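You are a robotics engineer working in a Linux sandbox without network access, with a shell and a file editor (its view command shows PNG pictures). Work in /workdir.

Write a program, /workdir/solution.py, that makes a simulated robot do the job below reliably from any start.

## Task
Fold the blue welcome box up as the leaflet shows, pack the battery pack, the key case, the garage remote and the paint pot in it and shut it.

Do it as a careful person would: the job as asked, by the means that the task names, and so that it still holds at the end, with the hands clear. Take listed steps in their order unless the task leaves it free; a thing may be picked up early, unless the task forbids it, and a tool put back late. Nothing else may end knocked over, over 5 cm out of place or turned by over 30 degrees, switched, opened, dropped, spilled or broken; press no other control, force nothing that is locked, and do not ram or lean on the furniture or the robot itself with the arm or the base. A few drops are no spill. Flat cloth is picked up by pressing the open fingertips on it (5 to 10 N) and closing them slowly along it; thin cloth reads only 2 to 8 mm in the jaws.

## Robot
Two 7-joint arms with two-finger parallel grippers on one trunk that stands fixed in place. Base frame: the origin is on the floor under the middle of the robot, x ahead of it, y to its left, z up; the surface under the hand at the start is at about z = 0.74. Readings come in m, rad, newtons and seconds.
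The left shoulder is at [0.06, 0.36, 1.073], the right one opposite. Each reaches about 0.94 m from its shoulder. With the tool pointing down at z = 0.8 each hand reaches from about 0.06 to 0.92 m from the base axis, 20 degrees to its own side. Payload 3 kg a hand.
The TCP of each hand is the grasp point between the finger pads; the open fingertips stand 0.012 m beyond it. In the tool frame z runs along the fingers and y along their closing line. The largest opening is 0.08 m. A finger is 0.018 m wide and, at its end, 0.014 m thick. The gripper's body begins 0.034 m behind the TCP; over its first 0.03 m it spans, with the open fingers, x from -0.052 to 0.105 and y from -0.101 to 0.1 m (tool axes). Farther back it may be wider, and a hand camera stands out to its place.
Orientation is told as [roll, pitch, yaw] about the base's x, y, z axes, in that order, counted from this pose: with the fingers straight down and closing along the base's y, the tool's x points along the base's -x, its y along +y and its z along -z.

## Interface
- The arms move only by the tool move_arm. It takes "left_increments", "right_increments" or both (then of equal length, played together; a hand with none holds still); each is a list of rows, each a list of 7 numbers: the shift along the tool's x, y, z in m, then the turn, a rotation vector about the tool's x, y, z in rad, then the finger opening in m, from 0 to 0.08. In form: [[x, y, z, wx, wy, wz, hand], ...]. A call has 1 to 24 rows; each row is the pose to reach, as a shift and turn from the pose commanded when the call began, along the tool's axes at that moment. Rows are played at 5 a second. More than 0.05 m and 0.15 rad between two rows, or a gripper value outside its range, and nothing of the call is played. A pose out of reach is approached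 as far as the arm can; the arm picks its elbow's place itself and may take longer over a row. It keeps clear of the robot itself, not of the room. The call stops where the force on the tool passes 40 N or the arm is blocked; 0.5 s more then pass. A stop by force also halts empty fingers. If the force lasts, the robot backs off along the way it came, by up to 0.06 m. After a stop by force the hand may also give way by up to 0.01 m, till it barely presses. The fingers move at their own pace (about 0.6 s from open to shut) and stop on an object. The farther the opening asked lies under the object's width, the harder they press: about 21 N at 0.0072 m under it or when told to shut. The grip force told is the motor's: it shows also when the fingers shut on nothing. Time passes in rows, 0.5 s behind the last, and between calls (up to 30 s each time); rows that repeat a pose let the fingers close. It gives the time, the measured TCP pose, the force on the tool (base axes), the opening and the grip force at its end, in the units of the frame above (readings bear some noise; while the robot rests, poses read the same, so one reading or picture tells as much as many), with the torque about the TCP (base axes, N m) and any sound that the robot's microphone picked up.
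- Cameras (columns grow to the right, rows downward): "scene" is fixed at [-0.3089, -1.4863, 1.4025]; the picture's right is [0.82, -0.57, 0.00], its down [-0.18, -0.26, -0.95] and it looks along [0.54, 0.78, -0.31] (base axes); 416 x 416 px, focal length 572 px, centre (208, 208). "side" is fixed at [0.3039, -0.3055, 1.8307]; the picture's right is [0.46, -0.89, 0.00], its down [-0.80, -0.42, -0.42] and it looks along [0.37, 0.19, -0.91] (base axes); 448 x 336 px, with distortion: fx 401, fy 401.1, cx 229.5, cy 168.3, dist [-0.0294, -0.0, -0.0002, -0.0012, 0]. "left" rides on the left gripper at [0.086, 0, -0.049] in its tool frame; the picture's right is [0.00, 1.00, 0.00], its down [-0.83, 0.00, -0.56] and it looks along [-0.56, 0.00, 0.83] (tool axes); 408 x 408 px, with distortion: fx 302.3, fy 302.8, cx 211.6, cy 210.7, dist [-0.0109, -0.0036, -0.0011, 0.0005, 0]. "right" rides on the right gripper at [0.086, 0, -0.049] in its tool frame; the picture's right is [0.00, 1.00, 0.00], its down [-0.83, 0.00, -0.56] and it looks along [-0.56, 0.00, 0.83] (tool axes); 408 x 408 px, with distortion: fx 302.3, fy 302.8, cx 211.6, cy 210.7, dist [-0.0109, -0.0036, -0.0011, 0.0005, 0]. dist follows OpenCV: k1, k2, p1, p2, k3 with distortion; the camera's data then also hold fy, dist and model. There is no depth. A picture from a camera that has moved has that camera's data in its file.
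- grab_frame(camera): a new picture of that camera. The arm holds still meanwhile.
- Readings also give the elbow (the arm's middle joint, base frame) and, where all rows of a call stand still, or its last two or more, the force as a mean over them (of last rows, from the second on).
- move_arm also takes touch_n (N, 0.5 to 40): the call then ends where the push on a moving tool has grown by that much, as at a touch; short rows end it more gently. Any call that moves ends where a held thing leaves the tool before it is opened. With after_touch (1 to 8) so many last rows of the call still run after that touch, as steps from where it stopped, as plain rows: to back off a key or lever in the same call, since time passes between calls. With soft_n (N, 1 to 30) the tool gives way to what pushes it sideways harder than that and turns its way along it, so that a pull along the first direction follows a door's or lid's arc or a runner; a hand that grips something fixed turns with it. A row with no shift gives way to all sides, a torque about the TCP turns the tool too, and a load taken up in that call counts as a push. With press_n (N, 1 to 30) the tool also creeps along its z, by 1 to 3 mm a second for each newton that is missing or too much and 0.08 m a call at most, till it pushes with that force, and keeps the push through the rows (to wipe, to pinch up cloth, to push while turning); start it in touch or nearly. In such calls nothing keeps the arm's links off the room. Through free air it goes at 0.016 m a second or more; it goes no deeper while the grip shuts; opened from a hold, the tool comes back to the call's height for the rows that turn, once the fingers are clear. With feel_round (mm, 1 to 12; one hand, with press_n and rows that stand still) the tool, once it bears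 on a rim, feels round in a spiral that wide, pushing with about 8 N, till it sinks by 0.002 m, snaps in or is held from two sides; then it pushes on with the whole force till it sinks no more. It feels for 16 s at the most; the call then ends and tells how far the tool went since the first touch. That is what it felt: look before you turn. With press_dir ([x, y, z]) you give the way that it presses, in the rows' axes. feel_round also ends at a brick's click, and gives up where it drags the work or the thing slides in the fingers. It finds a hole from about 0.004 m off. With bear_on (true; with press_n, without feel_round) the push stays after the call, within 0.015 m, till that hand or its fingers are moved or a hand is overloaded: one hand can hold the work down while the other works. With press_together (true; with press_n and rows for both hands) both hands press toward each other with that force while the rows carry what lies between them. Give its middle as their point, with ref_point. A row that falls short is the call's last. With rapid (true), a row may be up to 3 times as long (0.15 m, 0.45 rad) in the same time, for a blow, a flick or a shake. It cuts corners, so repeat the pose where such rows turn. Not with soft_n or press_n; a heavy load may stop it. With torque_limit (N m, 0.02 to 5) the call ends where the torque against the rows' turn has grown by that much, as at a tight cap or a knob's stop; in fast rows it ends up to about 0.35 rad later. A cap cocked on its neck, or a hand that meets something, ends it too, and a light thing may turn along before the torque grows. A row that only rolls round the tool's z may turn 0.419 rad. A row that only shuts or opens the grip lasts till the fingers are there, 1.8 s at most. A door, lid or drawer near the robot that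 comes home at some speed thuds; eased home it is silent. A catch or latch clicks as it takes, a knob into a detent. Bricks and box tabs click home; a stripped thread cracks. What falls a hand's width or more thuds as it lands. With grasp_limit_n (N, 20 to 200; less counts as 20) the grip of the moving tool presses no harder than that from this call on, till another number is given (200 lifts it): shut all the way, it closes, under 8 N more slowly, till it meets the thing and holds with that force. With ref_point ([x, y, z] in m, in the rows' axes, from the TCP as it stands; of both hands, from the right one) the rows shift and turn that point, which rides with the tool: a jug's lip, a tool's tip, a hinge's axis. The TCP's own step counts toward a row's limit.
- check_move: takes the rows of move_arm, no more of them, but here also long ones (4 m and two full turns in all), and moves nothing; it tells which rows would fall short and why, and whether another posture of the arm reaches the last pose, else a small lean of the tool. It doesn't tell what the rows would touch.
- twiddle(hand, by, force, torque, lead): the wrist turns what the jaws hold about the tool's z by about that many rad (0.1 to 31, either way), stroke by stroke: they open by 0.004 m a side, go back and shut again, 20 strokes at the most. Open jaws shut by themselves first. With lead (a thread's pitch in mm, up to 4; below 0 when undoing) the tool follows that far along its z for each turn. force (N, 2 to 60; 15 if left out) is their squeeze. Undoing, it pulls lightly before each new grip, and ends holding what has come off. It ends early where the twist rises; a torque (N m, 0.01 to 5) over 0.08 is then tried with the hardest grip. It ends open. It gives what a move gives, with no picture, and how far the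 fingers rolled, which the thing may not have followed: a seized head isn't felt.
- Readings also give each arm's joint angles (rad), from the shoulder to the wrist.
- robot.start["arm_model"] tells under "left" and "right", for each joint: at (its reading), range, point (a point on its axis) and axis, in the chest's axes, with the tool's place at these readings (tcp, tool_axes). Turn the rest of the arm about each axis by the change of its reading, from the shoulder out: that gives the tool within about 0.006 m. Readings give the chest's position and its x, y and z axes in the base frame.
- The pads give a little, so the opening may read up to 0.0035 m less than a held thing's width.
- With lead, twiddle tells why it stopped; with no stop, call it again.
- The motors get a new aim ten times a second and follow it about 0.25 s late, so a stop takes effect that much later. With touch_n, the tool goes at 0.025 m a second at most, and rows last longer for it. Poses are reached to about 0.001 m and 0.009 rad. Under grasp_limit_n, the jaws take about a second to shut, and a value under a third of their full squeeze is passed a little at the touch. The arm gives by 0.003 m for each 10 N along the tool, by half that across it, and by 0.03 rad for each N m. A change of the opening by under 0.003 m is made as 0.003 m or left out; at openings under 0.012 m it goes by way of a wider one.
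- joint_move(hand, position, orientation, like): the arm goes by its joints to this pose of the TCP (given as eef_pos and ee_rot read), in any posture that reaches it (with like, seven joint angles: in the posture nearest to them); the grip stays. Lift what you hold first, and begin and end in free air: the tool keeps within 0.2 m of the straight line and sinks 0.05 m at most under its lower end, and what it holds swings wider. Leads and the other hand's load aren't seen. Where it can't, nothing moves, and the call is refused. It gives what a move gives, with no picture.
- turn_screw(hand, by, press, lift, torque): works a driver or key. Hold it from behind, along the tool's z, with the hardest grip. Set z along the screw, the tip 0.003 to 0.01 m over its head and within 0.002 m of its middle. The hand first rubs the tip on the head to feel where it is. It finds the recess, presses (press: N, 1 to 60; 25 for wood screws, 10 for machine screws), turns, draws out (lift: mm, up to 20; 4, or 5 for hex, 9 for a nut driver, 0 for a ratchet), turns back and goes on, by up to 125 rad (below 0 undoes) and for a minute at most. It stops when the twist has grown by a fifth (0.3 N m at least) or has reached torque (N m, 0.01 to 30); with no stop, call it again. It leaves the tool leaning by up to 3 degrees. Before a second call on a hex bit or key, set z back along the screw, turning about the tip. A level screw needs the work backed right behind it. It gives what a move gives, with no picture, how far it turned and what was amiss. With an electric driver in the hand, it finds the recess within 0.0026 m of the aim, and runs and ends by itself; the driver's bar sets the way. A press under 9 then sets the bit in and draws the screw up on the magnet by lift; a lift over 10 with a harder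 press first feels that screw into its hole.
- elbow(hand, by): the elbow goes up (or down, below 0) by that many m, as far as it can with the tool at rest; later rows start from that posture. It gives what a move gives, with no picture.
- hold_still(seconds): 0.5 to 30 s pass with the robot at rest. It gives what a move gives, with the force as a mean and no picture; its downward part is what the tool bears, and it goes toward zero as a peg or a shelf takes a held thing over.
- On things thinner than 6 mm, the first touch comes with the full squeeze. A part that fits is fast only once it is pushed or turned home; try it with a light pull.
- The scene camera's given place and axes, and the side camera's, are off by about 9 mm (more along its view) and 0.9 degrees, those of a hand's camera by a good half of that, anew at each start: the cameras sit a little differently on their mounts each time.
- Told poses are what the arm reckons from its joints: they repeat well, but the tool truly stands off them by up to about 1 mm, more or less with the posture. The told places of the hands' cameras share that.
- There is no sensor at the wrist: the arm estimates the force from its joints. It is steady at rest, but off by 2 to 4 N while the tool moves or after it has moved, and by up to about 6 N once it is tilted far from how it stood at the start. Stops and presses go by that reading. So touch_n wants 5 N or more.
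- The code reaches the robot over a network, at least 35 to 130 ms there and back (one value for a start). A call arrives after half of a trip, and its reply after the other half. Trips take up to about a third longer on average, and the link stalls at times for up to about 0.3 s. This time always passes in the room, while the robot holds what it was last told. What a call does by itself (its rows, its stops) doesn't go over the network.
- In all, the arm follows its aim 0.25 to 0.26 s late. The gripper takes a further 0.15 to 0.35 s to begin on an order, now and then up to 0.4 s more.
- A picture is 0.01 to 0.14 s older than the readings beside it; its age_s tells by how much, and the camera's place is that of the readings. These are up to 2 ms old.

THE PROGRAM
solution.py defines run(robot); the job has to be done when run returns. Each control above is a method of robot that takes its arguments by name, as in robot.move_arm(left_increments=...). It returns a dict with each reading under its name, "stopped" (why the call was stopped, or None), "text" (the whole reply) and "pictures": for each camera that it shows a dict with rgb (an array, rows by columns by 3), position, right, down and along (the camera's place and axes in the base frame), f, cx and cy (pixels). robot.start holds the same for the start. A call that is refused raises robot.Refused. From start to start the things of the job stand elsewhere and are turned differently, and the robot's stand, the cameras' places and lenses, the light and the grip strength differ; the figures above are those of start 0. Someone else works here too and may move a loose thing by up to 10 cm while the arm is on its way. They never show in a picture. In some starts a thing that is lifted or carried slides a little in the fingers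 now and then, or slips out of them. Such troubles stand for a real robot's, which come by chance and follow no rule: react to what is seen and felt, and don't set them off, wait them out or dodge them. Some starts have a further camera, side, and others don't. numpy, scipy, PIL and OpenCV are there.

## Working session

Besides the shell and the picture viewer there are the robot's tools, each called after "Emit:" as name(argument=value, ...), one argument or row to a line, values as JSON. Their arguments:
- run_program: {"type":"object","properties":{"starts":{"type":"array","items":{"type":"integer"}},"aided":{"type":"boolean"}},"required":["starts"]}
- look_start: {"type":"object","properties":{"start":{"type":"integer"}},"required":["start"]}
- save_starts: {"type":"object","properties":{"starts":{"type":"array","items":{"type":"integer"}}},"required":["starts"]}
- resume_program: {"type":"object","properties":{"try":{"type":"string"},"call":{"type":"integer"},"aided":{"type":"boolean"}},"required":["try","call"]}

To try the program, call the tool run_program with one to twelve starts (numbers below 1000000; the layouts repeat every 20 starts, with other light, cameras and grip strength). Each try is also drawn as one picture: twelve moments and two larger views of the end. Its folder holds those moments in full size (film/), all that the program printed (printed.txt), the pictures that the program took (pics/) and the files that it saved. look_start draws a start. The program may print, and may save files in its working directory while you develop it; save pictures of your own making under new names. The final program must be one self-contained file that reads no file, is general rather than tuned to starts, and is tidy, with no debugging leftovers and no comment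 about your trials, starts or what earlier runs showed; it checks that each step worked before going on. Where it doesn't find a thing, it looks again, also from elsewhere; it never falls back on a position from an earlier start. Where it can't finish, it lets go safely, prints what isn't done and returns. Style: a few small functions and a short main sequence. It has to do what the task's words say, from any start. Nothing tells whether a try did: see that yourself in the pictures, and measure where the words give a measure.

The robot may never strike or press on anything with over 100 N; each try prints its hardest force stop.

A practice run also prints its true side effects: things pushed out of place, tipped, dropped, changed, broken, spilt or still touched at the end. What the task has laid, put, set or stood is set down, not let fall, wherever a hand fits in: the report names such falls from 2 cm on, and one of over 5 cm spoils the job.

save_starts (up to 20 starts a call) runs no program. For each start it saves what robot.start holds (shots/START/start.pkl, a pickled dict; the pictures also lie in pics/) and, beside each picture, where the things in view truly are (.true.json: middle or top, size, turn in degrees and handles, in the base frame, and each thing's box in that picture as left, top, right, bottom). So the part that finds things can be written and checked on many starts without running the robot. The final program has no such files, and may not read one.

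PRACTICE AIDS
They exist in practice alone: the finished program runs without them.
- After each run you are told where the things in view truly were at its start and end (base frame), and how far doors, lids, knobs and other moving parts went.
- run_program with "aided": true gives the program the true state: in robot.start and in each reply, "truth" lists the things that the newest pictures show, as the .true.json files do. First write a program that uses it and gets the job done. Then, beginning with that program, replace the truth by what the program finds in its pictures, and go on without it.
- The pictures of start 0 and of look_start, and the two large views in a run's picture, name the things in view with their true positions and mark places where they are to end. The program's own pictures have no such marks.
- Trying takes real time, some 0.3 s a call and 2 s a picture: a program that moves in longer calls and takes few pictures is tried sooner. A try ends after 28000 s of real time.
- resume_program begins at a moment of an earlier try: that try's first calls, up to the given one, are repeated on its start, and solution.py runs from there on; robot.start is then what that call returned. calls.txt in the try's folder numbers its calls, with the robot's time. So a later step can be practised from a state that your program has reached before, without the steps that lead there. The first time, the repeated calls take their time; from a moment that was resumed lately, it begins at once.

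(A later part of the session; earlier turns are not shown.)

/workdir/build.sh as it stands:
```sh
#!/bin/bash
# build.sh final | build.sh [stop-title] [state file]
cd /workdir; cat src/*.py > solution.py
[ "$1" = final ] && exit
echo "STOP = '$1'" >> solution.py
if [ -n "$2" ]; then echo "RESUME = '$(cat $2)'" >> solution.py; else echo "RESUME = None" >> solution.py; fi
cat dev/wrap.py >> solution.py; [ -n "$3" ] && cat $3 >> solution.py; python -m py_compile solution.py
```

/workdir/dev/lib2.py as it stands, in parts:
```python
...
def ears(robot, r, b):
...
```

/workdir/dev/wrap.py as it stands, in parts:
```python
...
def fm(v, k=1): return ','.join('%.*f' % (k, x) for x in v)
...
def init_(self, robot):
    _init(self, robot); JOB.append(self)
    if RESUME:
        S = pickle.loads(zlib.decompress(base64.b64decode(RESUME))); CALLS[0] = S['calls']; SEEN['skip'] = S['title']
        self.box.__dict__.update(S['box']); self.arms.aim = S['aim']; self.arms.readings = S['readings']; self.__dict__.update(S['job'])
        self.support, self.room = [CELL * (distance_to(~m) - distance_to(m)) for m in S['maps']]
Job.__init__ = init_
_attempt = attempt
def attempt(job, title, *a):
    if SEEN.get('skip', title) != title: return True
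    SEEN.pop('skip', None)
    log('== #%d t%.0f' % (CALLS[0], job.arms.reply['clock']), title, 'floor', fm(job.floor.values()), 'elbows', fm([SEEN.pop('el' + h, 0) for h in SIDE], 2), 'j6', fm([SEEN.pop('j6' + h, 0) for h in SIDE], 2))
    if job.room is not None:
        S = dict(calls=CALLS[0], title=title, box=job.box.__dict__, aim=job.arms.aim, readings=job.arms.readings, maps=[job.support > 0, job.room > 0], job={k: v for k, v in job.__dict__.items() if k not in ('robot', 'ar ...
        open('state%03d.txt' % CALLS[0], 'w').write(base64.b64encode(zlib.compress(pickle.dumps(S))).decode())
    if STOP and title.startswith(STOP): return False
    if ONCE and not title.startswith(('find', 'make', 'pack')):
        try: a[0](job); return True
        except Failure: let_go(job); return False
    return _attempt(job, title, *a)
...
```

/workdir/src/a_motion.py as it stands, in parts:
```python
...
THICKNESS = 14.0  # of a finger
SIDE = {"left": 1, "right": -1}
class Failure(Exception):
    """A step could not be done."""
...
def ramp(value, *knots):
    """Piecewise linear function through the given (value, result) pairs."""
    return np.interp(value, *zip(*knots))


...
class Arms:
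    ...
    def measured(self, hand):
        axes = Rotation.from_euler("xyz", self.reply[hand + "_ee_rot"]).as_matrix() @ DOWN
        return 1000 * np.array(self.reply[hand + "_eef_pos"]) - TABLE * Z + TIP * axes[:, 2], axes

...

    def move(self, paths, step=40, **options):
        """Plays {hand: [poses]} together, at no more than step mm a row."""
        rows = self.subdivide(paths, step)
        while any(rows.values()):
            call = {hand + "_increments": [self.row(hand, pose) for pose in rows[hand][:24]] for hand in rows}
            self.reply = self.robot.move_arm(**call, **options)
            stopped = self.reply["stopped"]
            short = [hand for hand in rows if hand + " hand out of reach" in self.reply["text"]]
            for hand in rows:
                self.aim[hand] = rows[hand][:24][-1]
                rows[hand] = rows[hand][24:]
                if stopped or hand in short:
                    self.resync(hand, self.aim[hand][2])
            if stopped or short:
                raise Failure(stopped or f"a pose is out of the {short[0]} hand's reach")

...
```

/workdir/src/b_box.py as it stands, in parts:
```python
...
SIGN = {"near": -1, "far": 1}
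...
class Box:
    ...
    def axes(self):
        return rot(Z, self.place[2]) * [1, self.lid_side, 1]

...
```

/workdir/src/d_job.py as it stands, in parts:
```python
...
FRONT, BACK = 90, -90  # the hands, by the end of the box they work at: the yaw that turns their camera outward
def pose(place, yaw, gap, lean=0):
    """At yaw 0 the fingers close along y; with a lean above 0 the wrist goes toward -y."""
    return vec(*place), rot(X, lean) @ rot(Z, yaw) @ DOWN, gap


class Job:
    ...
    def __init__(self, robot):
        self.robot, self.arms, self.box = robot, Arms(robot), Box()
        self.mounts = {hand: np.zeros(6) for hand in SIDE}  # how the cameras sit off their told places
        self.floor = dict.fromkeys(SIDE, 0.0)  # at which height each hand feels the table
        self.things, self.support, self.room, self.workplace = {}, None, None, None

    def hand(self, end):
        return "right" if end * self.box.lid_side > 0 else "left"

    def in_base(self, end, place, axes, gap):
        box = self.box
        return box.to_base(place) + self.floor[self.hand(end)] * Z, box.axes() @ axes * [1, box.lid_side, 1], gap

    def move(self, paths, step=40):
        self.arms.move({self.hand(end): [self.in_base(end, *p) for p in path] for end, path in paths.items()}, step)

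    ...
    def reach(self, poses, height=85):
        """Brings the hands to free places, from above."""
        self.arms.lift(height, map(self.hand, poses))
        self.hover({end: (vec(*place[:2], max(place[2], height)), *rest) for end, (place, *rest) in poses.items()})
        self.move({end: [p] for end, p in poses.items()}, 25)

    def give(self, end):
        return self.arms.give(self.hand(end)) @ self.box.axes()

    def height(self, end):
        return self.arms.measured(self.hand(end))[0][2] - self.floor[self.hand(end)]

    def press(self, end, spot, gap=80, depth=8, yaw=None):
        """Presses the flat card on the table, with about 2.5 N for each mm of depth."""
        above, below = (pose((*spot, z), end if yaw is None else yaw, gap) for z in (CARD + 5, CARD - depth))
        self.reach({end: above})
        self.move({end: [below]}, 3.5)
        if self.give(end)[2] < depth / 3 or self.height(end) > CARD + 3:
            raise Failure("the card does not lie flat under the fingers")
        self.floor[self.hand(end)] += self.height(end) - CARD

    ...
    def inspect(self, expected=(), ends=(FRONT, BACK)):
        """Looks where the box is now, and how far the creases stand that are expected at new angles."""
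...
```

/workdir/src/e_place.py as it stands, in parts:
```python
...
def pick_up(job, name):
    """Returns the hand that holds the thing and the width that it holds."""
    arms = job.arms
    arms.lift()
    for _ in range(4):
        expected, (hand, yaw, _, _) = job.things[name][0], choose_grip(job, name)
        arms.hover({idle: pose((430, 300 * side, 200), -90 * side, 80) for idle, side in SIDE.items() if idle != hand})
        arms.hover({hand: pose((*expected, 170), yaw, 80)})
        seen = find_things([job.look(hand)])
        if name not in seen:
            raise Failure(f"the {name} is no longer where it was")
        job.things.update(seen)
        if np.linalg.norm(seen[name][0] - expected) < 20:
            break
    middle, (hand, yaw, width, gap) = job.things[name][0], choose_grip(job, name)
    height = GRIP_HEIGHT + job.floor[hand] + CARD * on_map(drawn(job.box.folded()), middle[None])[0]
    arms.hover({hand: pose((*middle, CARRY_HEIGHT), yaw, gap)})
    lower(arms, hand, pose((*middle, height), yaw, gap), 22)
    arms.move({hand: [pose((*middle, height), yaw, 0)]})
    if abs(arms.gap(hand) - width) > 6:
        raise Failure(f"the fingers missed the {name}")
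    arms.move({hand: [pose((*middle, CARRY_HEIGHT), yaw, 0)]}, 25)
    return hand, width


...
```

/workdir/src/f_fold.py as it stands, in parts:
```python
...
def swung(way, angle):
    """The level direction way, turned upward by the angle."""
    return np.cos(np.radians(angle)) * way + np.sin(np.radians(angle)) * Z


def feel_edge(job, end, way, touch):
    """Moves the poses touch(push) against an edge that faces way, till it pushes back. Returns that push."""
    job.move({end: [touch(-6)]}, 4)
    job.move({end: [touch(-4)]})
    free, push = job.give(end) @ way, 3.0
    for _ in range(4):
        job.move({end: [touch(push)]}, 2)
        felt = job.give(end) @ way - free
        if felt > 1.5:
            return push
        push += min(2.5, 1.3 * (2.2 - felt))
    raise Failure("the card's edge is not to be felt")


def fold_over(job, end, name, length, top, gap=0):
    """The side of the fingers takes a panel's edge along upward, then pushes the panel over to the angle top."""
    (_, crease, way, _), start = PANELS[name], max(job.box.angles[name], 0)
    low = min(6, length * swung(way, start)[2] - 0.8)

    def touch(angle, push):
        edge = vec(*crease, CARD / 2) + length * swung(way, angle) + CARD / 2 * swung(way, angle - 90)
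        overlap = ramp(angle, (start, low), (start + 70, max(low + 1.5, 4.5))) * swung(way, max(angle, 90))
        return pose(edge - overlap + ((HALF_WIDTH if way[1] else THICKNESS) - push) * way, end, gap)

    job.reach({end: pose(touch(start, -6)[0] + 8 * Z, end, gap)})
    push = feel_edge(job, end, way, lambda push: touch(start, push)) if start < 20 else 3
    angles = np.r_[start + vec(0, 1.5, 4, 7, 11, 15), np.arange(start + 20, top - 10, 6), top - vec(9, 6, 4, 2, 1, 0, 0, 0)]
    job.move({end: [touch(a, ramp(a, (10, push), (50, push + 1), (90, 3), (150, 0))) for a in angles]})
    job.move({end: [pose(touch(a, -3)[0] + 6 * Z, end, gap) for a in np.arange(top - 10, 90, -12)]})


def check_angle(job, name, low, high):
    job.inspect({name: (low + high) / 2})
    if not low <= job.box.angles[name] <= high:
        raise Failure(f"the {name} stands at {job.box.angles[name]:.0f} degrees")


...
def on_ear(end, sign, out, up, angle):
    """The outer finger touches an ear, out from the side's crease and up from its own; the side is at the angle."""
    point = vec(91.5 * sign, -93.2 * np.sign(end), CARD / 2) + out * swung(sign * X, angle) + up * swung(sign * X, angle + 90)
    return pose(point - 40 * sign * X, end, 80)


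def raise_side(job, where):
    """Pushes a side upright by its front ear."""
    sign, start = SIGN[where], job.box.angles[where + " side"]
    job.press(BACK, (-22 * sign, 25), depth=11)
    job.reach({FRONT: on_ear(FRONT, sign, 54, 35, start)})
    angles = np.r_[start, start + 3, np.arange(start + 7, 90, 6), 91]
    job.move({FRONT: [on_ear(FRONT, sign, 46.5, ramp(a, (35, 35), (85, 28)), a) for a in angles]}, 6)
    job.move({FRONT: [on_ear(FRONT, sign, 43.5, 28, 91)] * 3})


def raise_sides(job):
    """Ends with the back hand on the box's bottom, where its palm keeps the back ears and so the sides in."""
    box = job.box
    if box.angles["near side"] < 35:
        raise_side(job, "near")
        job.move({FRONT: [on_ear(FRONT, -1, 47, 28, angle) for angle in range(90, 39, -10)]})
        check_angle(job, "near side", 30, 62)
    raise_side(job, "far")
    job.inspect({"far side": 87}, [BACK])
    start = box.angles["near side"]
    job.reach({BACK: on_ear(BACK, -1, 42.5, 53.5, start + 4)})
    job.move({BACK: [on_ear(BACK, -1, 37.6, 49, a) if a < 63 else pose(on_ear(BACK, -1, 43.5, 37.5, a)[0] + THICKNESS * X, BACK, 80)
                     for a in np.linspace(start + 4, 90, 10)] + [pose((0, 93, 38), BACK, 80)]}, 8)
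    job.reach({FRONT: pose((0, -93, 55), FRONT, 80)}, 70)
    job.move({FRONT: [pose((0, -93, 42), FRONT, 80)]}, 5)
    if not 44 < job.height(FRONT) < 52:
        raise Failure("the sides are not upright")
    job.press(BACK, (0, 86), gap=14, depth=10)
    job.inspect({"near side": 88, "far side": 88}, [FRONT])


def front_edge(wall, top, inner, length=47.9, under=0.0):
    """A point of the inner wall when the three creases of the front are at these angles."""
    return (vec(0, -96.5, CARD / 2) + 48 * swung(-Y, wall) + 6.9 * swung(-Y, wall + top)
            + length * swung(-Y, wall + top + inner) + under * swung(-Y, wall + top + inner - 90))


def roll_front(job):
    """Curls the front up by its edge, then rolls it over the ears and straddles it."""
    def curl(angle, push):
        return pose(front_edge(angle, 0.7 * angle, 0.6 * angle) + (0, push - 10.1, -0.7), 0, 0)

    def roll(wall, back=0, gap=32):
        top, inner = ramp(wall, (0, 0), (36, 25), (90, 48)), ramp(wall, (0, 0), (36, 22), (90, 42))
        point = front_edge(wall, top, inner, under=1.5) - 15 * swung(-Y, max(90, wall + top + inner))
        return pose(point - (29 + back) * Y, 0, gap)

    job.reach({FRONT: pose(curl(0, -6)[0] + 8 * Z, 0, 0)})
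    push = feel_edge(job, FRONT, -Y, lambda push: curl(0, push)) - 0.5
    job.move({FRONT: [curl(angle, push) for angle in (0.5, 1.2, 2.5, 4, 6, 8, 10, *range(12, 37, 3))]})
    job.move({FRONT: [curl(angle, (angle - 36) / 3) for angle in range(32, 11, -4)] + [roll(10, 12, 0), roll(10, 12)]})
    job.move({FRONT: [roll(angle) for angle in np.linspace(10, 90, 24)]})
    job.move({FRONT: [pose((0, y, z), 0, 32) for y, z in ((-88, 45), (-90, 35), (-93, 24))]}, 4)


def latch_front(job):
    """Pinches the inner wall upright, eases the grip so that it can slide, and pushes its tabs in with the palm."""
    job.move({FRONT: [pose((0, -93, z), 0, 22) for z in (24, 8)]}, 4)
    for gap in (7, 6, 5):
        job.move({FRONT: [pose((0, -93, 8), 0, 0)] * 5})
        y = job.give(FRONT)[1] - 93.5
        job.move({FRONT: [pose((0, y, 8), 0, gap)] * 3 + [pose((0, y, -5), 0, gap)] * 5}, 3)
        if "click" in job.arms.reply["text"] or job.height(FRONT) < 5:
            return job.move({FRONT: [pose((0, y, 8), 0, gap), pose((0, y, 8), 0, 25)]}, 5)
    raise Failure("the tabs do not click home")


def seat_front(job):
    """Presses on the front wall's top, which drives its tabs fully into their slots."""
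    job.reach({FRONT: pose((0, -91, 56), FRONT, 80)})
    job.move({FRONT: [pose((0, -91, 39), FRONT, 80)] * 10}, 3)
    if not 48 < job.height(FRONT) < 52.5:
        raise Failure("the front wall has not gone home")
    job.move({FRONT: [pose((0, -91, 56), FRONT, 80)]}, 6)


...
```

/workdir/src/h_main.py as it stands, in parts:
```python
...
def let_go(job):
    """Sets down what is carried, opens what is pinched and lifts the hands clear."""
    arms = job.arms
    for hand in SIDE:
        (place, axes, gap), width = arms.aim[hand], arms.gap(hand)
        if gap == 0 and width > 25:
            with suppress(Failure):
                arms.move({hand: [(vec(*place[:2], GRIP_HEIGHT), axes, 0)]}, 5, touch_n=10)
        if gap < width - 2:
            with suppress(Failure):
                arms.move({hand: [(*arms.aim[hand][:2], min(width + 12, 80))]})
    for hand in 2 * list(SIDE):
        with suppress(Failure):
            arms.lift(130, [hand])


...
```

```bash
cd /workdir && python - <<'E'
def sub(p, a, b, n=1):
    s=open(p).read(); assert s.count(a)>=1, (p,a); assert n==0 or s.count(a)==n, (p,a,s.count(a)); open(p,'w').write(s.replace(a,b))
open('dev/ed.py','w').write('''def sub(p, a, b, n=1):
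    p = '/workdir/' + p
    s=open(p).read(); assert s.count(a)>=1, (p,a); assert n==0 or s.count(a)==n, (p,a,s.count(a)); open(p,'w').write(s.replace(a,b))
def put(p, first, until, new):
    p = '/workdir/' + p
    s=open(p).read(); i=s.index(first); j=s.index(until, i+1) if until else len(s); open(p,'w').write(s[:i]+new+s[j:])
''')
exec(open('dev/ed.py').read())
sub('src/d_job.py', '        self.floor = dict.fromkeys(SIDE, 0.0)  # at which height each hand feels the table\n', '        self.offsets = {hand: np.zeros(3) for hand in SIDE}  # where each hand feels the card, less where it is seen\n')
sub('src/d_job.py', 'self.floor[self.hand(end)] * Z', 'self.offsets[self.hand(end)]')
sub('src/d_job.py', '- self.floor[self.hand(end)]', '- self.offsets[self.hand(end)][2]')
sub('src/d_job.py', 'self.floor[self.hand(end)] +=', 'self.offsets[self.hand(end)][2] +=')
sub('src/d_job.py', '''    def move(self, paths, step=40):
        self.arms.move({self.hand(end): [self.in_base(end, *p) for p in path] for end, path in paths.items()}, step)''', '''    def move(self, paths, step=40, **options):
        paths = {self.hand(end): [self.in_base(end, *p) for p in path] for end, path in paths.items()}
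        self.arms.move(paths, step, **options)''')
sub('src/e_place.py', 'job.floor[hand]', 'job.offsets[hand][2]', 2)
sub('dev/wrap.py', "'floor', fm(job.floor.values())", "'off', *[fm(o) for o in job.offsets.values()]")
sub('dev/wrap.py', "self.__dict__.update(S['job'])\n", "self.__dict__.update(S['job'])\n        for h in S['job'].get('floor', ()): self.offsets[h][2] = self.floor[h]\n        self.__dict__.pop('floor', 0)\n")
put('src/f_fold.py', 'def feel_edge', 'def fold_over', '''def feel_edge(job, end, way, touch):
    """Moves the poses touch(push) against an edge that faces way, and learns where that edge really is."""
    job.move({end: [touch(-6)]}, 4)
    job.move({end: [touch(-4)]})
    free = job.give(end) @ way
    for push in (1.5, 3, 4.5, 6, 7.5):
        job.move({end: [touch(push)]}, 2)
        felt = job.give(end) @ way - free
        if felt > 1.5:
            job.offsets[job.hand(end)] += (felt - push) * job.box.axes() @ way
            return
    raise Failure("the card's edge is not to be felt")


''')
sub('src/f_fold.py', '''    push = feel_edge(job, end, way, lambda push: touch(start, push)) if start < 20 else 3
''', '''    if start < 20:
        feel_edge(job, end, way, partial(touch, start))
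''')
sub('src/f_fold.py', '(10, push), (50, push + 1)', '(10, 2.8), (50, 3.8)')
put('src/f_fold.py', 'def roll_front', 'def latch_front', '''def curl_front(job):
    """Takes the front up by its edge once, so that it stands off the table."""
    def curl(angle, push=2.8):
        return pose(front_edge(angle, 0.7 * angle, 0.6 * angle) + (0, push - 10.1, -0.7), 0, 0)

    job.reach({FRONT: pose(curl(0, -6)[0] + 8 * Z, 0, 0)})
    feel_edge(job, FRONT, -Y, partial(curl, 0))
    job.move({FRONT: [curl(angle) for angle in (0, 0.5, 1.2, 2.5, 4, 6, 8, 10, *range(12, 37, 3))]})
    job.move({FRONT: [curl(angle, (angle - 36) / 3) for angle in range(32, 11, -4)] + [pose((0, -236, 14), 0, 0)]})


def roll_front(job):
    """Rolls the front up and over the ears, and ends astride it."""
    def roll(wall, back):
        top, inner = ramp(wall, (0, 0), (36, 25), (90, 48)), ramp(wall, (0, 0), (36, 22), (90, 42))
        point = front_edge(wall, top, inner, under=1.5) - 15 * swung(-Y, max(90, wall + top + inner))
        return pose(point - (29 + back) * Y, 0, 32)

    job.move({FRONT: [roll(10, 12)]})
    job.move({FRONT: [roll(angle, 0) for angle in np.linspace(10, 66, 17)]})
    for back in (2, 4, 0):
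        job.move({FRONT: [roll(angle, back) for angle in np.linspace(70, 90, 7)]})
        with suppress(Failure):
            return job.move({FRONT: [pose((0, y, z), 0, 32) for y, z in ((-89 - back, 40), (-93, 24))]}, 3, touch_n=20)
    raise Failure("the inner wall does not go down")


''')
sub('src/f_fold.py', '    raise_sides(job)\n    roll_front(job)', '    raise_sides(job)\n    curl_front(job)\n    roll_front(job)')
E
./build.sh '' runs/037_start8/state123.txt
```

```text
(no output)
```

Emit:
resume_program(
  try="037_start8",
  call=123,
  aided=true,
)

```text
start 8: the program ran to its end; ended at 228 s after 33 calls; force stops 0; side effects: none; picture: runs/040_start8/film.png
truly, at the start (base frame, m): blue welcome box middle [0.51, -0.053, 0.741], turned 5.0 degrees; battery pack middle [0.555, 0.378, 0.748], turned 77.0 degrees; blue welcome box inside top [0.51, -0.052, 0.743], turned 5.0 degrees; key case middle [0.606, -0.316, 0.749], turned -86.0 degrees; garage remote middle [0.548, -0.416, 0.748], turned 29.0 degrees; paint pot middle [0.714, 0.418, 0.75], turned -119.0 degrees; blue welcome box lid middle [0.489, 0.182, 0.741], turned to 0.0 degrees (shut 90.0, open 0.0); blue welcome box right lid wing middle [0.595, 0.195, 0.741], turned to 0.0 degrees (shut 90.0, open 0.0); blue welcome box lid flap middle [0.48, 0.293, 0.741], turned to 0.0 degrees (shut 90.0, open 0.0); blue welcome box left lid wing middle [0.384, 0.176, 0.741], turned to 0.0 degrees (shut 90.0, open 0.0); blue welcome box back wall middle [0.5, 0.067, 0.741], turned to -0.0 degrees (shut 90.0, open 0.0); blue welcome box inner wall middle [0.526, -0.228, 0.741], turned to 0.0 degrees (shut 90.0, open 0.0); blue welcome box right back ear middle [0.615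, 0.077, 0.741], turned to 0.0 degrees (shut 90.0, open 0.0); blue welcome box wall top middle [0.524, -0.201, 0.741], turned to -0.0 degrees (shut 90.0, open 0.0); blue welcome box front wall middle [0.521, -0.174, 0.741], turned to -0.0 degrees (shut 90.0, open 0.0); blue welcome box left front ear middle [0.406, -0.186, 0.741], turned to -0.0 degrees (shut 90.0, open 0.0)
truly, at the end (base frame, m): blue welcome box middle [0.549, -0.082, 0.742], turned 4.0 degrees; battery pack middle [0.555, 0.378, 0.748], turned 77.0 degrees; blue welcome box inside top [0.549, -0.08, 0.743], turned 4.0 degrees; key case middle [0.659, -0.383, 0.749], turned -90.0 degrees; garage remote middle [0.548, -0.416, 0.748], turned 29.0 degrees; paint pot middle [0.714, 0.418, 0.75], turned -119.0 degrees; blue welcome box left front ear middle [0.469, -0.183, 0.779], turned to 86.4 degrees (shut 90.0, open 0.0); blue welcome box left back ear middle [0.455, 0.005, 0.777], turned to 89.3 degrees (shut 90.0, open 0.0); blue welcome box right front ear middle [0.647, -0.169, 0.779], turned to 88.9 degrees (shut 90.0, open 0.0); blue welcome box right back ear middle [0.635, 0.018, 0.778], turned to 88.6 degrees (shut 90.0, open 0.0); blue welcome box back wall middle [0.541, 0.039, 0.742], turned to -0.0 degrees (shut 90.0, open 0.0); blue welcome box front wall middle [0.558, -0.202, 0.742], turned to 0.1 degrees (shut 90.0, open 0.0); blue welcome box wall top middle [0.559, -0.23, 0.742], turned to 0.8 degrees (shut 90.0, open 0.0); blue welcome box inner wall middle [0.561, -0.256, 0.742], turned to 0.0 degrees (shut 90.0, open 0.0); blue welcome box left side middle [0.442, -0.089, 0.759], turned to 46.8 degrees (shut 90.0, open 0.0); blue welcome box right side middle [0.659, -0.074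, 0.757], turned to 39.7 degrees (shut 90.0, open 0.0)
truly, parts that move: blue welcome box lid turns from 90 (shut) to 0 (open) degrees: 0 at the start, -0.1 to 0 on the way, -0.1 at the end; blue welcome box right lid wing turns from 90 (shut) to 0 (open) degrees: 0 at the start, 0 to 0 on the way, 0 at the end; blue welcome box lid flap turns from 90 (shut) to 0 (open) degrees: 0 at the start, 0 to 0 on the way, 0 at the end; blue welcome box left lid wing turns from 90 (shut) to 0 (open) degrees: 0 at the start, 0 to 0 on the way, 0 at the end; blue welcome box back wall turns from 90 (shut) to 0 (open) degrees: -0 at the start, -0 to 0.2 on the way, -0 at the end; blue welcome box inner wall turns from 90 (shut) to 0 (open) degrees: 0 at the start, 0 to 0 on the way, 0 at the end; blue welcome box right back ear turns from 90 (shut) to 0 (open) degrees: 0 at the start, 0 to 92.4 on the way, 88.6 at the end; blue welcome box wall top turns from 90 (shut) to 0 (open) degrees: -0 at the start, -0 to 0.8 on the way, 0.8 at the end
Not done: fold the walls, fold the flap, crease the wings, fold the near wing, fold the far wing, pack the battery pack, pack the key case, pack the garage remote, pack the paint pot, crease the back wall, shut the lid
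```

```bash
cd /workdir && d=$(ls -d runs/* | tail -1); echo $d; tail -n +22 $d/log.txt | cut -c1-170
```

```text
runs/040_start8
== END #156 t228 elbows 0.33,0.36
```

```bash
cd /workdir && d=$(ls -d runs/* | tail -1); cat $d/log.txt | cut -c1-170
```

```text
== #123 t175 fold the walls off 0.0,0.0,0.4 0.0,0.0,-1.0 elbows 0.00,0.00 j6 0.00,0.00
  #124 hover L[22,25,85 d-0.2,0.5,-0.2 F-0,2,0 g80] lbe=89 lfe=90 rbe=89 rfe=90 @542.6,-79.7,3.3
  #126 press L[22,25,-8 d1.2,-0.1,10.8 F-7,7,22 g80]
  #127 hover R[-105,-93,84 d-0.6,0.2,-0.5 F-1,-2,-0 g80] @543.4,-80.5,3.3
  #129 raise_side R[-23,-93,47 d2.2,0.4,5.6 F1,-2,12 g80] lfe=88 ls=80 @545.0,-81.4,3.7
  #130 raise_side R[-23,-93,44 d3.5,0.6,7.6 F3,-1,15 g79] ls=82
  #131 raise_sides R[-70,-93,52 d0.4,0.6,0.1 F-2,-0,1 g80] ls=41
 FIT #136 True 543.4,-79.7,3.6 err -1.0,1.6,-0.2 258/267 232/249 ls=43 lfe=86(88) lbe=88 rfe=86(90) rbe=88
  #139 press L[-22,25,-8 d0.6,-0.3,11.1 F-5,8,24 g80]
  #142 raise_side R[23,-93,47 d1.5,1.4,10.0 F-7,-3,22 g79] rfe=91 rs=67
  #143 raise_side R[23,-93,44 d1.4,1.7,12.4 F-10,-3,27 g79]
  #145 hover L[-0,300,170 d-0.6,-0.2,0.1 F1,-1,-0 g80] rfe=92 rs=68
 FIT #147 True 545.2,-80.6,3.9 err -0.3,1.5,0.1 217/227 ls=43(41) lfe=86(88) lbe=88 rs=73(68) rfe=86(92) rbe=88(89)
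  #148 hover L[-42,93,85 d-0.3,-0.0,0.1 F1,1,-0 g80] @545.5,-82.4,4.0
  #150 raise_sides L[0,93,38 d-0.3,-2.2,10.1 F-8,1,20 g77] lbe=93 ls=83 rbe=92 rs=70
  #151 lift R[21,-92,70 d-0.1,-0.1,-0.7 F-2,-0,1 g80] rfe=89 rs=69 @546.5,-82.3,4.0
  #153 reach R[-0,-93,54 d-0.4,0.3,1.2 F-2,1,5 g80] lbe=94
  #154 raise_sides R[-0,-93,41 d0.4,1.2,10.8 F-12,-1,28 g78] rfe=90 rs=71 @547.8,-82.1,4.1
!! #154 the sides are not upright
  #155 lift L[0,93,130 d-0.2,0.7,0.5 F2,1,-0 g80] lbe=89 rbe=89 @549.6,-81.6,4.0
  #156 lift R[-0,-93,130 d0.0,0.2,-0.2 F0,-1,-1 g80] lfe=86 ls=47 rfe=89 rs=40
== END #156 t228 elbows 0.33,0.36
```

```bash
cd /workdir && python - <<'E'
exec(open('dev/ed.py').read())
put('src/f_fold.py', 'def raise_side(', 'def front_edge', '''def push_side(job, end, where, last):
    """Pushes a side upright by the edge of an ear. The finger slides up the ear, so that friction helps."""
    sign, start = SIGN[where], job.box.angles[where + " side"]
    job.reach({end: on_ear(end, sign, 54, 25, start)})
    angles = np.r_[start, start + 3, np.arange(start + 7, 90, 6), 90]
    job.move({end: [on_ear(end, sign, 44.5, ramp(a, (start, 25), (66, 32), (90, last)), a) for a in angles]}, 6)
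    job.move({end: [on_ear(end, sign, 40, last, 90)] * 2})


def raise_sides(job):
    """Ends with the back hand on the box's bottom, where its palm keeps the back ears and so the sides in."""
    if job.box.angles["near side"] < 35:
        job.press(BACK, (22, 25), depth=11)
        push_side(job, FRONT, "near", 35)
        job.move({FRONT: [on_ear(FRONT, -1, 47, 32, angle) for angle in range(90, 39, -10)]})
        check_angle(job, "near side", 30, 62)
    job.press(BACK, (-22, 25), depth=11)
    push_side(job, FRONT, "far", 35)
    job.inspect({"far side": 90}, [BACK])
    push_side(job, BACK, "near", 51.5)
    job.move({BACK: [pose((0, 93, 38), BACK, 80)]})
    job.reach({FRONT: pose((0, -93, 55), FRONT, 80)}, 70)
    job.move({FRONT: [pose((0, -93, 41), FRONT, 80)]}, 5)
    if not 44 < job.height(FRONT) < 51:
        raise Failure("the sides are not upright")
    job.press(BACK, (0, 86), gap=14, depth=10)
    job.inspect({"near side": 87, "far side": 87}, [FRONT])


''')
E
./build.sh '' runs/037_start8/state123.txt
```

```text
(no output)
```

Emit:
resume_program(
  try="037_start8",
  call=123,
  aided=true,
)

```text
start 8: the program ran to its end; ended at 275 s after 60 calls; force stops 1, the hardest at 40 N; side effects: hb box front is still touched; hb box inner is still touched; picture: runs/041_start8/film.png
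truly, at the start (base frame, m): blue welcome box middle [0.51, -0.053, 0.741], turned 5.0 degrees; battery pack middle [0.555, 0.378, 0.748], turned 77.0 degrees; blue welcome box inside top [0.51, -0.052, 0.743], turned 5.0 degrees; key case middle [0.606, -0.316, 0.749], turned -86.0 degrees; garage remote middle [0.548, -0.416, 0.748], turned 29.0 degrees; paint pot middle [0.714, 0.418, 0.75], turned -119.0 degrees; blue welcome box lid middle [0.489, 0.182, 0.741], turned to 0.0 degrees (shut 90.0, open 0.0); blue welcome box right lid wing middle [0.595, 0.195, 0.741], turned to 0.0 degrees (shut 90.0, open 0.0); blue welcome box lid flap middle [0.48, 0.293, 0.741], turned to 0.0 degrees (shut 90.0, open 0.0); blue welcome box left lid wing middle [0.384, 0.176, 0.741], turned to 0.0 degrees (shut 90.0, open 0.0); blue welcome box back wall middle [0.5, 0.067, 0.741], turned to -0.0 degrees (shut 90.0, open 0.0); blue welcome box inner wall middle [0.526, -0.228, 0.741], turned to 0.0 degrees (shut 90.0, open 0.0); blue welcome box right back ear middle [0.615, 0.077, 0.741], turned to 0.0 degrees (shut 90.0, open 0.0); blue welcome box wall top middle [0.524, -0.201, 0.741], turned to -0.0 degrees (shut 90.0, open 0.0); blue welcome box front wall middle [0.521, -0.174, 0.741], turned to -0.0 degrees (shut 90.0, open 0.0); blue welcome box left front ear middle [0.406, -0.186, 0.741], turned to -0.0 degrees (shut 90.0, open 0.0)
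truly, at the end (base frame, m): blue welcome box middle [0.553, -0.089, 0.829], turned 2.0 degrees; battery pack middle [0.555, 0.378, 0.748], turned 77.0 degrees; blue welcome box inside top [0.553, -0.087, 0.83], turned 2.0 degrees; key case middle [0.659, -0.383, 0.749], turned -90.0 degrees; garage remote middle [0.548, -0.416, 0.748], turned 29.0 degrees; paint pot middle [0.714, 0.418, 0.75], turned -119.0 degrees; blue welcome box front wall middle [0.556, -0.176, 0.879], turned to 88.3 degrees (shut 90.0, open 0.0); blue welcome box inner wall middle [0.555, -0.16, 0.88], turned to 89.4 degrees (shut 90.0, open 0.0); blue welcome box wall top middle [0.555, -0.167, 0.903], turned to 68.3 degrees (shut 90.0, open 0.0); blue welcome box right front ear middle [0.619, -0.17, 0.879], turned to 89.4 degrees (shut 90.0, open 0.0); blue welcome box left front ear middle [0.492, -0.174, 0.879], turned to 89.4 degrees (shut 90.0, open 0.0); blue welcome box left back ear middle [0.485, 0.007, 0.827], turned to 87.8 degrees (shut 90.0, open 0.0); blue welcome box right back ear middle [0.616, 0.01, 0.827], turned to 89.0 degrees (shut 90.0, open 0.0); blue welcome box back wall middle [0.55, 0.027, 0.796], turned to 1.5 degrees (shut 90.0, open 0.0); blue welcome box left side middle [0.46, -0.085, 0.852], turned to 87.5 degrees (shut 90.0, open 0.0); blue welcome box right side middle [0.645, -0.08, 0.852], turned to 87.5 degrees (shut 90.0, open 0.0)
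truly, parts that move: blue welcome box lid turns from 90 (shut) to 0 (open) degrees: 0 at the start, -0.2 to 0 on the way, -0.2 at the end; blue welcome box right lid wing turns from 90 (shut) to 0 (open) degrees: 0 at the start, 0 to 0 on the way, 0 at the end; blue welcome box lid flap turns from 90 (shut) to 0 (open) degrees: 0 at the start, 0 to 0 on the way, 0 at the end; blue welcome box left lid wing turns from 90 (shut) to 0 (open) degrees: 0 at the start, 0 to 0 on the way, 0 at the end; blue welcome box back wall turns from 90 (shut) to 0 (open) degrees: -0 at the start, -0 to 1.5 on the way, 1.5 at the end; blue welcome box inner wall turns from 90 (shut) to 0 (open) degrees: 0 at the start, -1.4 to 108.6 on the way, 89.4 at the end; blue welcome box right back ear turns from 90 (shut) to 0 (open) degrees: 0 at the start, 0 to 90.2 on the way, 89 at the end; blue welcome box wall top turns from 90 (shut) to 0 (open) degrees: -0 at the start, -0 to 94.2 on the way, 68.3 at the end
Not done: fold the walls, fold the flap, crease the wings, fold the near wing, fold the far wing, pack the battery pack, pack the key case, pack the garage remote, pack the paint pot, crease the back wall, shut the lid
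```

```bash
cd /workdir && d=$(ls -d runs/* | tail -1); echo $d; cat $d/log.txt | grep -v " hover \| lift " | cut -c1-150 | head -120
```

```text
runs/041_start8
== #123 t175 fold the walls off 0.0,0.0,0.4 0.0,0.0,-1.0 elbows 0.00,0.00 j6 0.00,0.00
  #126 press L[22,25,-8 d0.6,-0.0,10.6 F-5,6,24 g80]
  #130 push_side R[-16,-93,45 d0.9,0.3,3.1 F-1,-1,8 g80] ls=68 @546.0,-81.7,4.3 lfe=89 ls=87
  #131 push_side R[-16,-93,41 d3.2,0.3,5.6 F3,-2,13 g79] ls=91
  #132 raise_sides R[-67,-93,55 d0.4,-0.4,0.2 F-1,-1,-0 g80] ls=45
 FIT #137 True 544.1,-79.3,4.1 err -1.0,1.7,-0.1 256/264 238/248 ls=46(45) lfe=86(89) lbe=89 rfe=87(90) rbe=89
  #140 press L[-22,25,-8 d1.0,-0.1,11.2 F-4,8,24 g80]
  #144 push_side R[16,-93,45 d0.4,0.5,2.0 F-0,-1,4 g80] rfe=91 rs=69 @545.6,-82.6,4.0 rs=89
  #145 push_side R[16,-93,41 d-0.0,1.2,5.1 F-5,-0,12 g79] rfe=93 rs=90
 FIT #149 True 547.6,-81.8,4.3 err -0.5,1.7,0.1 232/236 ls=47(45) lfe=86(89) lbe=89 rs=96(92) rfe=87(93) rbe=89(89)
  #152 push_side L[0,93,46 d-1.8,-0.2,3.7 F-6,3,12 g80] lbe=99 lfe=84 ls=83 @554.7,-80.6,0.4
  #153 push_side L[0,93,42 d3.1,-0.3,5.4 F3,1,11 g79] ls=89
  #154 raise_sides L[0,93,38 d4.7,-0.5,7.5 F7,1,14 g79] ls=92
  #158 raise_sides R[-0,-93,40 d0.2,0.7,6.7 F-8,-3,17 g79] rs=86
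  #161 reach L[0,86,8 d2.9,-0.6,3.8 F6,-1,8 g13] lbe=91
  #162 press L[0,86,-7 d5.5,-2.2,10.1 F9,0,19 g12] lbe=93 rs=87 @553.5,-80.1,1.5
 FIT #166 True 551.8,-78.1,1.4 err -0.7,1.7,-0.0 167/174 ls=95(92) lfe=86(84) lbe=89(93) rs=89(86) rfe=87(89) rbe=89(90)
  #169 feel_edge R[0,-215,-0 d-0.1,-0.2,0.1 F-0,-0,1 g0]
  #170 feel_edge R[0,-213,-0 d0.8,-0.1,0.1 F-0,-1,0 g0]
  #171 feel_edge R[-0,-208,-0 d0.1,-3.4,0.1 F0,-9,-1 g0] @552.3,-79.6,1.7
  #172 curl_front R[-0,-154,82 d0.2,-0.7,0.2 F-1,1,1 g0] fw=10 iw=-1 lfe=87 ls=90 wt=8
  #173 curl_front R[-0,-238,13 d-0.3,0.8,0.4 F-1,0,2 g0]
  #174 roll_front R[0,-238,13 d0.2,0.3,0.4 F-2,0,1 g32]
  #175 roll_front R[-0,-122,75 d0.4,-0.6,1.8 F-2,-4,4 g32] fw=62 iw=13 lfe=88 wt=57
  #176 roll_front R[-0,-91,55 d0.1,0.8,1.9 F-2,-1,4 g32] fw=84 iw=12 lfe=89 wt=77
  #177 roll_front R[-0,-95,23 d1.3,2.5,3.1 F-0,3,6 g32] fw=88 iw=57 rs=89 wt=92
  #178 latch_front R[-0,-95,7 d2.0,5.8,6.9 F-1,10,13 g23] iw=66 wt=94
  #179 latch_front R[-0,-95,7 d1.8,4.1,6.9 F-1,5,16 g18] iw=85 wt=81
!! #180 stopped in row 9 (right hand): the force on the tool passed its limit at 40 N (the readings are from after the stop); the commanded pose is no
  #180 latch_front R[3,-91,14 d0.0,0.0,0.0 F-2,-4,3 g10] fw=90 iw=109 lbe=90 ls=88 rs=88 wt=70 @552.7,-76.5,1.7 stopped in row 9 (right hand): the for
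  #181 let_go R[3,-91,14 d-0.2,0.7,0.3 F-2,2,1 g22] fw=89 iw=96 wt=68 @552.5,-78.6,1.6
== END #183 t275 elbows 0.33,0.38
```

```bash
cd /workdir && python - <<'E'
exec(open('dev/ed.py').read())
put('src/f_fold.py', 'def push_side(', 'def front_edge', '''def push_side(job, where):
    """Pushes a side upright by its front ear. The finger slides up the ear's edge, so that friction helps."""
    sign, start = SIGN[where], job.box.angles[where + " side"]
    job.press(BACK, (-22 * sign, 25), depth=11)
    job.reach({FRONT: on_ear(FRONT, sign, 54, 27, start)})
    angles = np.r_[start, start + 3, np.arange(start + 7, 90, 6), 90]
    job.move({FRONT: [on_ear(FRONT, sign, 44.5, ramp(a, (start, 27), (90, 35)), a) for a in angles]}, 8)
    job.move({FRONT: [on_ear(FRONT, sign, 40, 35, 90)] * 2})


def join_sides(job):
    """The back hand tips the half-raised near side upright from above, and ends on both back ears."""
    start = job.box.angles["near side"]
    job.reach({BACK: on_ear(BACK, -1, 44.5, 50.5, start + 4)})
    first = [on_ear(BACK, -1, 38.5, 46, angle) for angle in np.linspace(start + 2, 62, 4)]
    then = [pose(on_ear(BACK, -1, 44, up, angle)[0] + THICKNESS * X, BACK, 80) for up, angle in np.linspace((34, 67), (37.5, 90), 6)]
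    job.move({BACK: first + then + [pose((0, 93, 38), BACK, 80)]}, 8)


def raise_sides(job):
    """Ends with the back hand on the box's bottom, where its palm keeps the back ears and so the sides in."""
    if job.box.angles["near side"] < 35:
        push_side(job, "near")
        job.move({FRONT: [on_ear(FRONT, -1, 47, 32, angle) for angle in range(90, 39, -10)]})
        check_angle(job, "near side", 30, 60)
    push_side(job, "far")
    job.inspect({"far side": 90}, [BACK])
    join_sides(job)
    job.reach({FRONT: pose((0, -93, 55), FRONT, 80)}, 70)
    job.move({FRONT: [pose((0, -93, 41), FRONT, 80)]}, 5)
    job.move({FRONT: [pose((0, -93, 41), FRONT, 72)] * 2})
    if not 44 < job.height(FRONT) < 51:
        raise Failure("the sides are not upright")
    job.press(BACK, (0, 86), gap=14, depth=10)
    job.inspect({"near side": 87, "far side": 87}, [FRONT])


''')
sub('src/f_fold.py', 'def curl(angle, push=2.8)', 'def curl(angle, push=4.3)')
put('src/f_fold.py', 'def latch_front', 'def seat_front', '''def latch_front(job):
    """Pinches the inner wall upright, eases the grip so that it can slide, and pushes its tabs in with the palm."""
    for gap in (7, 6, 5):
        job.move({FRONT: [pose((0, -93, 24), 0, 14)] * 2 + [pose((0, -93, 28), 0, 0)] * 6})
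        y = job.give(FRONT)[1] - 93.5
        if job.arms.gap(job.hand(FRONT)) < 10.5:
            job.move({FRONT: [pose((0, y, 28), 0, gap)] * 3 + [pose((0, y, -5), 0, gap)] * 5}, 3)
            if "click" in job.arms.reply["text"] or job.height(FRONT) < 5:
                return job.move({FRONT: [pose((0, y, 4), 0, gap)] + [pose((0, y, 4), 0, 30)] * 3}, 5)
        job.move({FRONT: [pose((0, -93, job.height(FRONT)), 0, 30)] * 3 + [pose((0, -93, 24), 0, 30)]}, 5)
    raise Failure("the tabs do not click home")


''')
sub('src/h_main.py', '''        if gap < width - 2:
            with suppress(Failure):
                arms.move({hand: [(*arms.aim[hand][:2], min(width + 12, 80))]})''', '''        with suppress(Failure):
            arms.move({hand: [(*arms.measured(hand), np.clip(width + 12, 46, 80))] * 3})''')
E
./build.sh '' runs/037_start8/state123.txt
```

```text
(no output)
```

Emit:
resume_program(
  try="037_start8",
  call=123,
  aided=true,
)

```text
start 8: the program ran to its end; ended at 311 s after 87 calls; force stops 0; side effects: none; picture: runs/042_start8/film.png
truly, at the start (base frame, m): blue welcome box middle [0.51, -0.053, 0.741], turned 5.0 degrees; battery pack middle [0.555, 0.378, 0.748], turned 77.0 degrees; blue welcome box inside top [0.51, -0.052, 0.743], turned 5.0 degrees; key case middle [0.606, -0.316, 0.749], turned -86.0 degrees; garage remote middle [0.548, -0.416, 0.748], turned 29.0 degrees; paint pot middle [0.714, 0.418, 0.75], turned -119.0 degrees; blue welcome box lid middle [0.489, 0.182, 0.741], turned to 0.0 degrees (shut 90.0, open 0.0); blue welcome box right lid wing middle [0.595, 0.195, 0.741], turned to 0.0 degrees (shut 90.0, open 0.0); blue welcome box lid flap middle [0.48, 0.293, 0.741],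 turned to 0.0 degrees (shut 90.0, open 0.0); blue welcome box left lid wing middle [0.384, 0.176, 0.741], turned to 0.0 degrees (shut 90.0, open 0.0); blue welcome box back wall middle [0.5, 0.067, 0.741], turned to -0.0 degrees (shut 90.0, open 0.0); blue welcome box inner wall middle [0.526, -0.228, 0.741], turned to 0.0 degrees (shut 90.0, open 0.0); blue welcome box right back ear middle [0.615, 0.077, 0.741], turned to 0.0 degrees (shut 90.0, open 0.0); blue welcome box wall top middle [0.524, -0.201, 0.741], turned to -0.0 degrees (shut 90.0, open 0.0); blue welcome box front wall middle [0.521, -0.174, 0.741], turned to -0.0 degrees (shut 90.0, open 0.0); blue welcome box left front ear middle [0.406, -0.186, 0.741], turned to -0.0 degrees (shut 90.0, open 0.0)
truly, at the end (base frame, m): blue welcome box middle [0.55, -0.085, 0.742], turned 3.0 degrees; battery pack middle [0.555, 0.378, 0.748], turned 77.0 degrees; blue welcome box inside top [0.55, -0.083, 0.743], turned 3.0 degrees; key case middle [0.659, -0.383, 0.749], turned -90.0 degrees; garage remote middle [0.548, -0.416, 0.748], turned 29.0 degrees; paint pot middle [0.714, 0.418, 0.75], turned -119.0 degrees; blue welcome box wall top middle [0.555, -0.178, 0.79], turned to 87.5 degrees (shut 90.0, open 0.0); blue welcome box front wall middle [0.555, -0.181, 0.766], turned to 89.4 degrees (shut 90.0, open 0.0); blue welcome box inner wall middle [0.555, -0.174, 0.766], turned to 91.6 degrees (shut 90.0, open 0.0); blue welcome box left front ear middle [0.493, -0.182, 0.766], turned to 89.6 degrees (shut 90.0, open 0.0); blue welcome box right front ear middle [0.618, -0.174, 0.766], turned to 89.6 degrees (shut 90.0, open 0.0); blue welcome box lid flap middle [0.531, 0.262, 0.742], turned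 to 0.6 degrees (shut 90.0, open 0.0); blue welcome box lid middle [0.537, 0.151, 0.741], turned to 0.0 degrees (shut 90.0, open 0.0); blue welcome box right lid wing middle [0.642, 0.16, 0.742], turned to 0.1 degrees (shut 90.0, open 0.0); blue welcome box left lid wing middle [0.431, 0.148, 0.742], turned to 0.2 degrees (shut 90.0, open 0.0); blue welcome box left side middle [0.458, -0.09, 0.766], turned to 89.0 degrees (shut 90.0, open 0.0)
truly, parts that move: blue welcome box lid turns from 90 (shut) to 0 (open) degrees: 0 at the start, -0.3 to 0.1 on the way, 0 at the end; blue welcome box right lid wing turns from 90 (shut) to 0 (open) degrees: 0 at the start, 0 to 0.1 on the way, 0.1 at the end; blue welcome box lid flap turns from 90 (shut) to 0 (open) degrees: 0 at the start, 0 to 0.6 on the way, 0.6 at the end; blue welcome box left lid wing turns from 90 (shut) to 0 (open) degrees: 0 at the start, 0 to 0.2 on the way, 0.2 at the end; blue welcome box back wall turns from 90 (shut) to 0 (open) degrees: -0 at the start, -0.1 to 0.6 on the way, -0 at the end; blue welcome box inner wall turns from 90 (shut) to 0 (open) degrees: 0 at the start, -1.4 to 110.5 on the way, 91.6 at the end; blue welcome box right back ear turns from 90 (shut) to 0 (open) degrees: 0 at the start, 0 to 89.4 on the way, 83.5 at the end; blue welcome box wall top turns from 90 (shut) to 0 (open) degrees: -0 at the start, -0 to 87.5 on the way, 87.5 at the end
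Not done: fold the flap, crease the wings, fold the near wing, fold the far wing, pack the battery pack, pack the key case, pack the garage remote, pack the paint pot, crease the back wall, shut the lid
```

```bash
cd /workdir && d=$(ls -d runs/* | tail -1); echo $d; cat $d/log.txt | grep -v " hover \| lift " | cut -c1-150 | head -150
```

```text
runs/042_start8
== #123 t175 fold the walls off 0.0,0.0,0.4 0.0,0.0,-1.0 elbows 0.00,0.00 j6 0.00,0.00
  #126 press L[22,25,-8 d1.2,-0.1,10.8 F-7,7,22 g80]
  #129 push_side R[-16,-93,45 d1.5,0.3,3.9 F1,-1,10 g80] lfe=87 ls=85 @546.8,-81.7,4.7
  #130 push_side R[-16,-93,41 d3.9,0.5,6.6 F4,-2,14 g79] ls=89
  #131 raise_sides R[-67,-93,55 d0.4,0.4,-0.0 F-0,-0,0 g80] ls=44
 FIT #136 True 545.2,-79.3,4.3 err -0.8,1.6,-0.2 248/265 233/254 ls=45(44) lfe=86(87) lbe=85 rfe=87(90) rbe=88
  #139 press L[-22,25,-8 d1.0,-0.3,11.1 F-4,8,23 g80]
  #142 push_side R[17,-93,45 d1.4,0.5,3.1 F1,-0,6 g80] rs=87 @546.2,-82.5,4.2
  #143 push_side R[17,-93,41 d-0.0,1.5,5.4 F-6,-1,14 g79] rfe=92 rs=90
 FIT #147 True 548.8,-81.5,4.7 err -0.2,1.8,-0.0 233/239 ls=46(44) lfe=86(87) lbe=85 rs=96(92) rfe=87(92) rbe=88(89)
  #150 join_sides L[-0,93,38 d0.2,-2.1,8.7 F-4,1,18 g80] lbe=93 lfe=86 ls=82 @550.0,-82.5,4.2
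  #154 raise_sides R[0,-93,40 d0.6,0.3,6.8 F-8,-4,19 g79] lbe=92 ls=88
  #155 raise_sides R[0,-93,40 d1.2,0.9,5.6 F-6,-3,15 g71] lfe=87 rfe=91 rs=90
  #159 press L[0,86,-7 d0.2,-0.4,9.6 F-5,7,23 g14] ls=87
  #162 reach R[0,-170,169 d-0.1,-0.1,0.1 F-2,-2,2 g80] @549.4,-84.5,3.5
 FIT #163 True 547.9,-82.5,3.4 err -1.5,2.0,-0.1 169/175 ls=89(87) lfe=86(87) lbe=85(89) rs=89(86) rfe=87(90) rbe=88(84)
  #166 feel_edge R[-0,-215,-0 d0.7,-0.2,0.1 F-4,1,2 g0]
  #167 feel_edge R[-0,-213,-0 d0.1,0.1,0.5 F-3,1,2 g0]
  #168 feel_edge R[0,-208,-0 d-0.0,-4.4,0.6 F-2,-8,2 g0]
  #169 curl_front R[0,-153,82 d-0.4,-0.3,0.5 F-1,-0,1 g0] fw=9 iw=-1 wt=9
  #170 curl_front R[-0,-239,13 d-0.2,0.7,0.6 F-1,-1,2 g0]
  #171 roll_front R[-0,-239,13 d-0.4,-0.0,0.5 F-1,-2,0 g32]
  #172 roll_front R[-0,-123,75 d0.3,-0.0,1.7 F-2,-5,3 g32] fw=60 iw=13 wt=62
  #173 roll_front R[-0,-92,55 d0.1,0.2,1.2 F-1,-3,4 g32] fw=80 iw=12 lfe=89 rfe=91 wt=82
  #174 roll_front R[-0,-96,23 d0.9,2.8,2.3 F-1,3,6 g32] fw=88 iw=68 ls=88 rfe=89 rs=88 wt=83
  #175 latch_front R[-0,-96,27 d0.1,0.3,-0.2 F1,0,0 g9] fw=90 iw=110 lfe=90 wt=69 @550.0,-85.5,3.2
  #176 latch_front R[-0,-96,-6 d2.0,0.2,11.0 F-5,-4,24 g9] iw=100 wt=80 heard: click, click
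  #177 latch_front R[-0,-96,3 d1.2,0.4,2.0 F2,-1,5 g30] iw=99
  #181 seat_front R[-0,-94,38 d0.1,1.5,12.3 F-7,-2,32 g80] iw=92 rfe=91 wt=87
  #182 seat_front R[-0,-94,55 d-0.2,0.2,-0.0 F0,-1,1 g80] rfe=90
 FIT #187 True 548.8,-83.3,3.1  177/182 217/222 fw=87(89) wt=86(88) iw=94(92) ls=92(89) lfe=86(90) lbe=85 rs=92 rfe=87(90) rbe=88
== #187 t277 fold the flap off 0.0,0.0,-0.1 0.2,-3.0,-1.0 elbows 0.33,0.38 j6 0.48,0.24
  #190 press R[0,182,-8 d1.5,0.4,10.0 F-5,-8,21 g60] @549.9,-84.7,3.1
  #193 press L[-0,350,-1 d0.3,0.4,4.5 F-1,2,9 g80]
  #197 feel_edge L[0,382,1 d0.2,0.4,-0.1 F1,1,-1 g80]
  #198 feel_edge L[-0,380,1 d0.4,-0.1,-0.0 F1,0,-1 g80]
  #199 feel_edge L[-0,375,1 d1.2,0.5,-0.0 F1,0,0 g80]
  #200 feel_edge L[-0,373,1 d0.8,2.0,0.2 F2,5,-0 g80]
  #202 fold_over L[0,321,35 d0.9,0.3,0.2 F1,-0,-1 g80]
  #203 fold_over L[0,339,43 d-0.3,0.3,-0.2 F1,0,-0 g80]
 FIT #208 True 549.1,-83.1,3.1  174/182 222/230 fw=87(89) wt=86(88) iw=94(92) lf=3(1) ls=91(89) lfe=86(90) lbe=85 rs=92 rfe=87(90) rbe=88
!! #208 the flap stands at 3 degrees
  #209 let_go L[0,299,170 d0.0,0.1,0.0 F-1,1,-1 g80]
  #210 let_go R[-0,-173,169 d-0.0,-0.1,0.0 F-1,0,1 g80]
== END #210 t311 elbows 0.35,0.37
```

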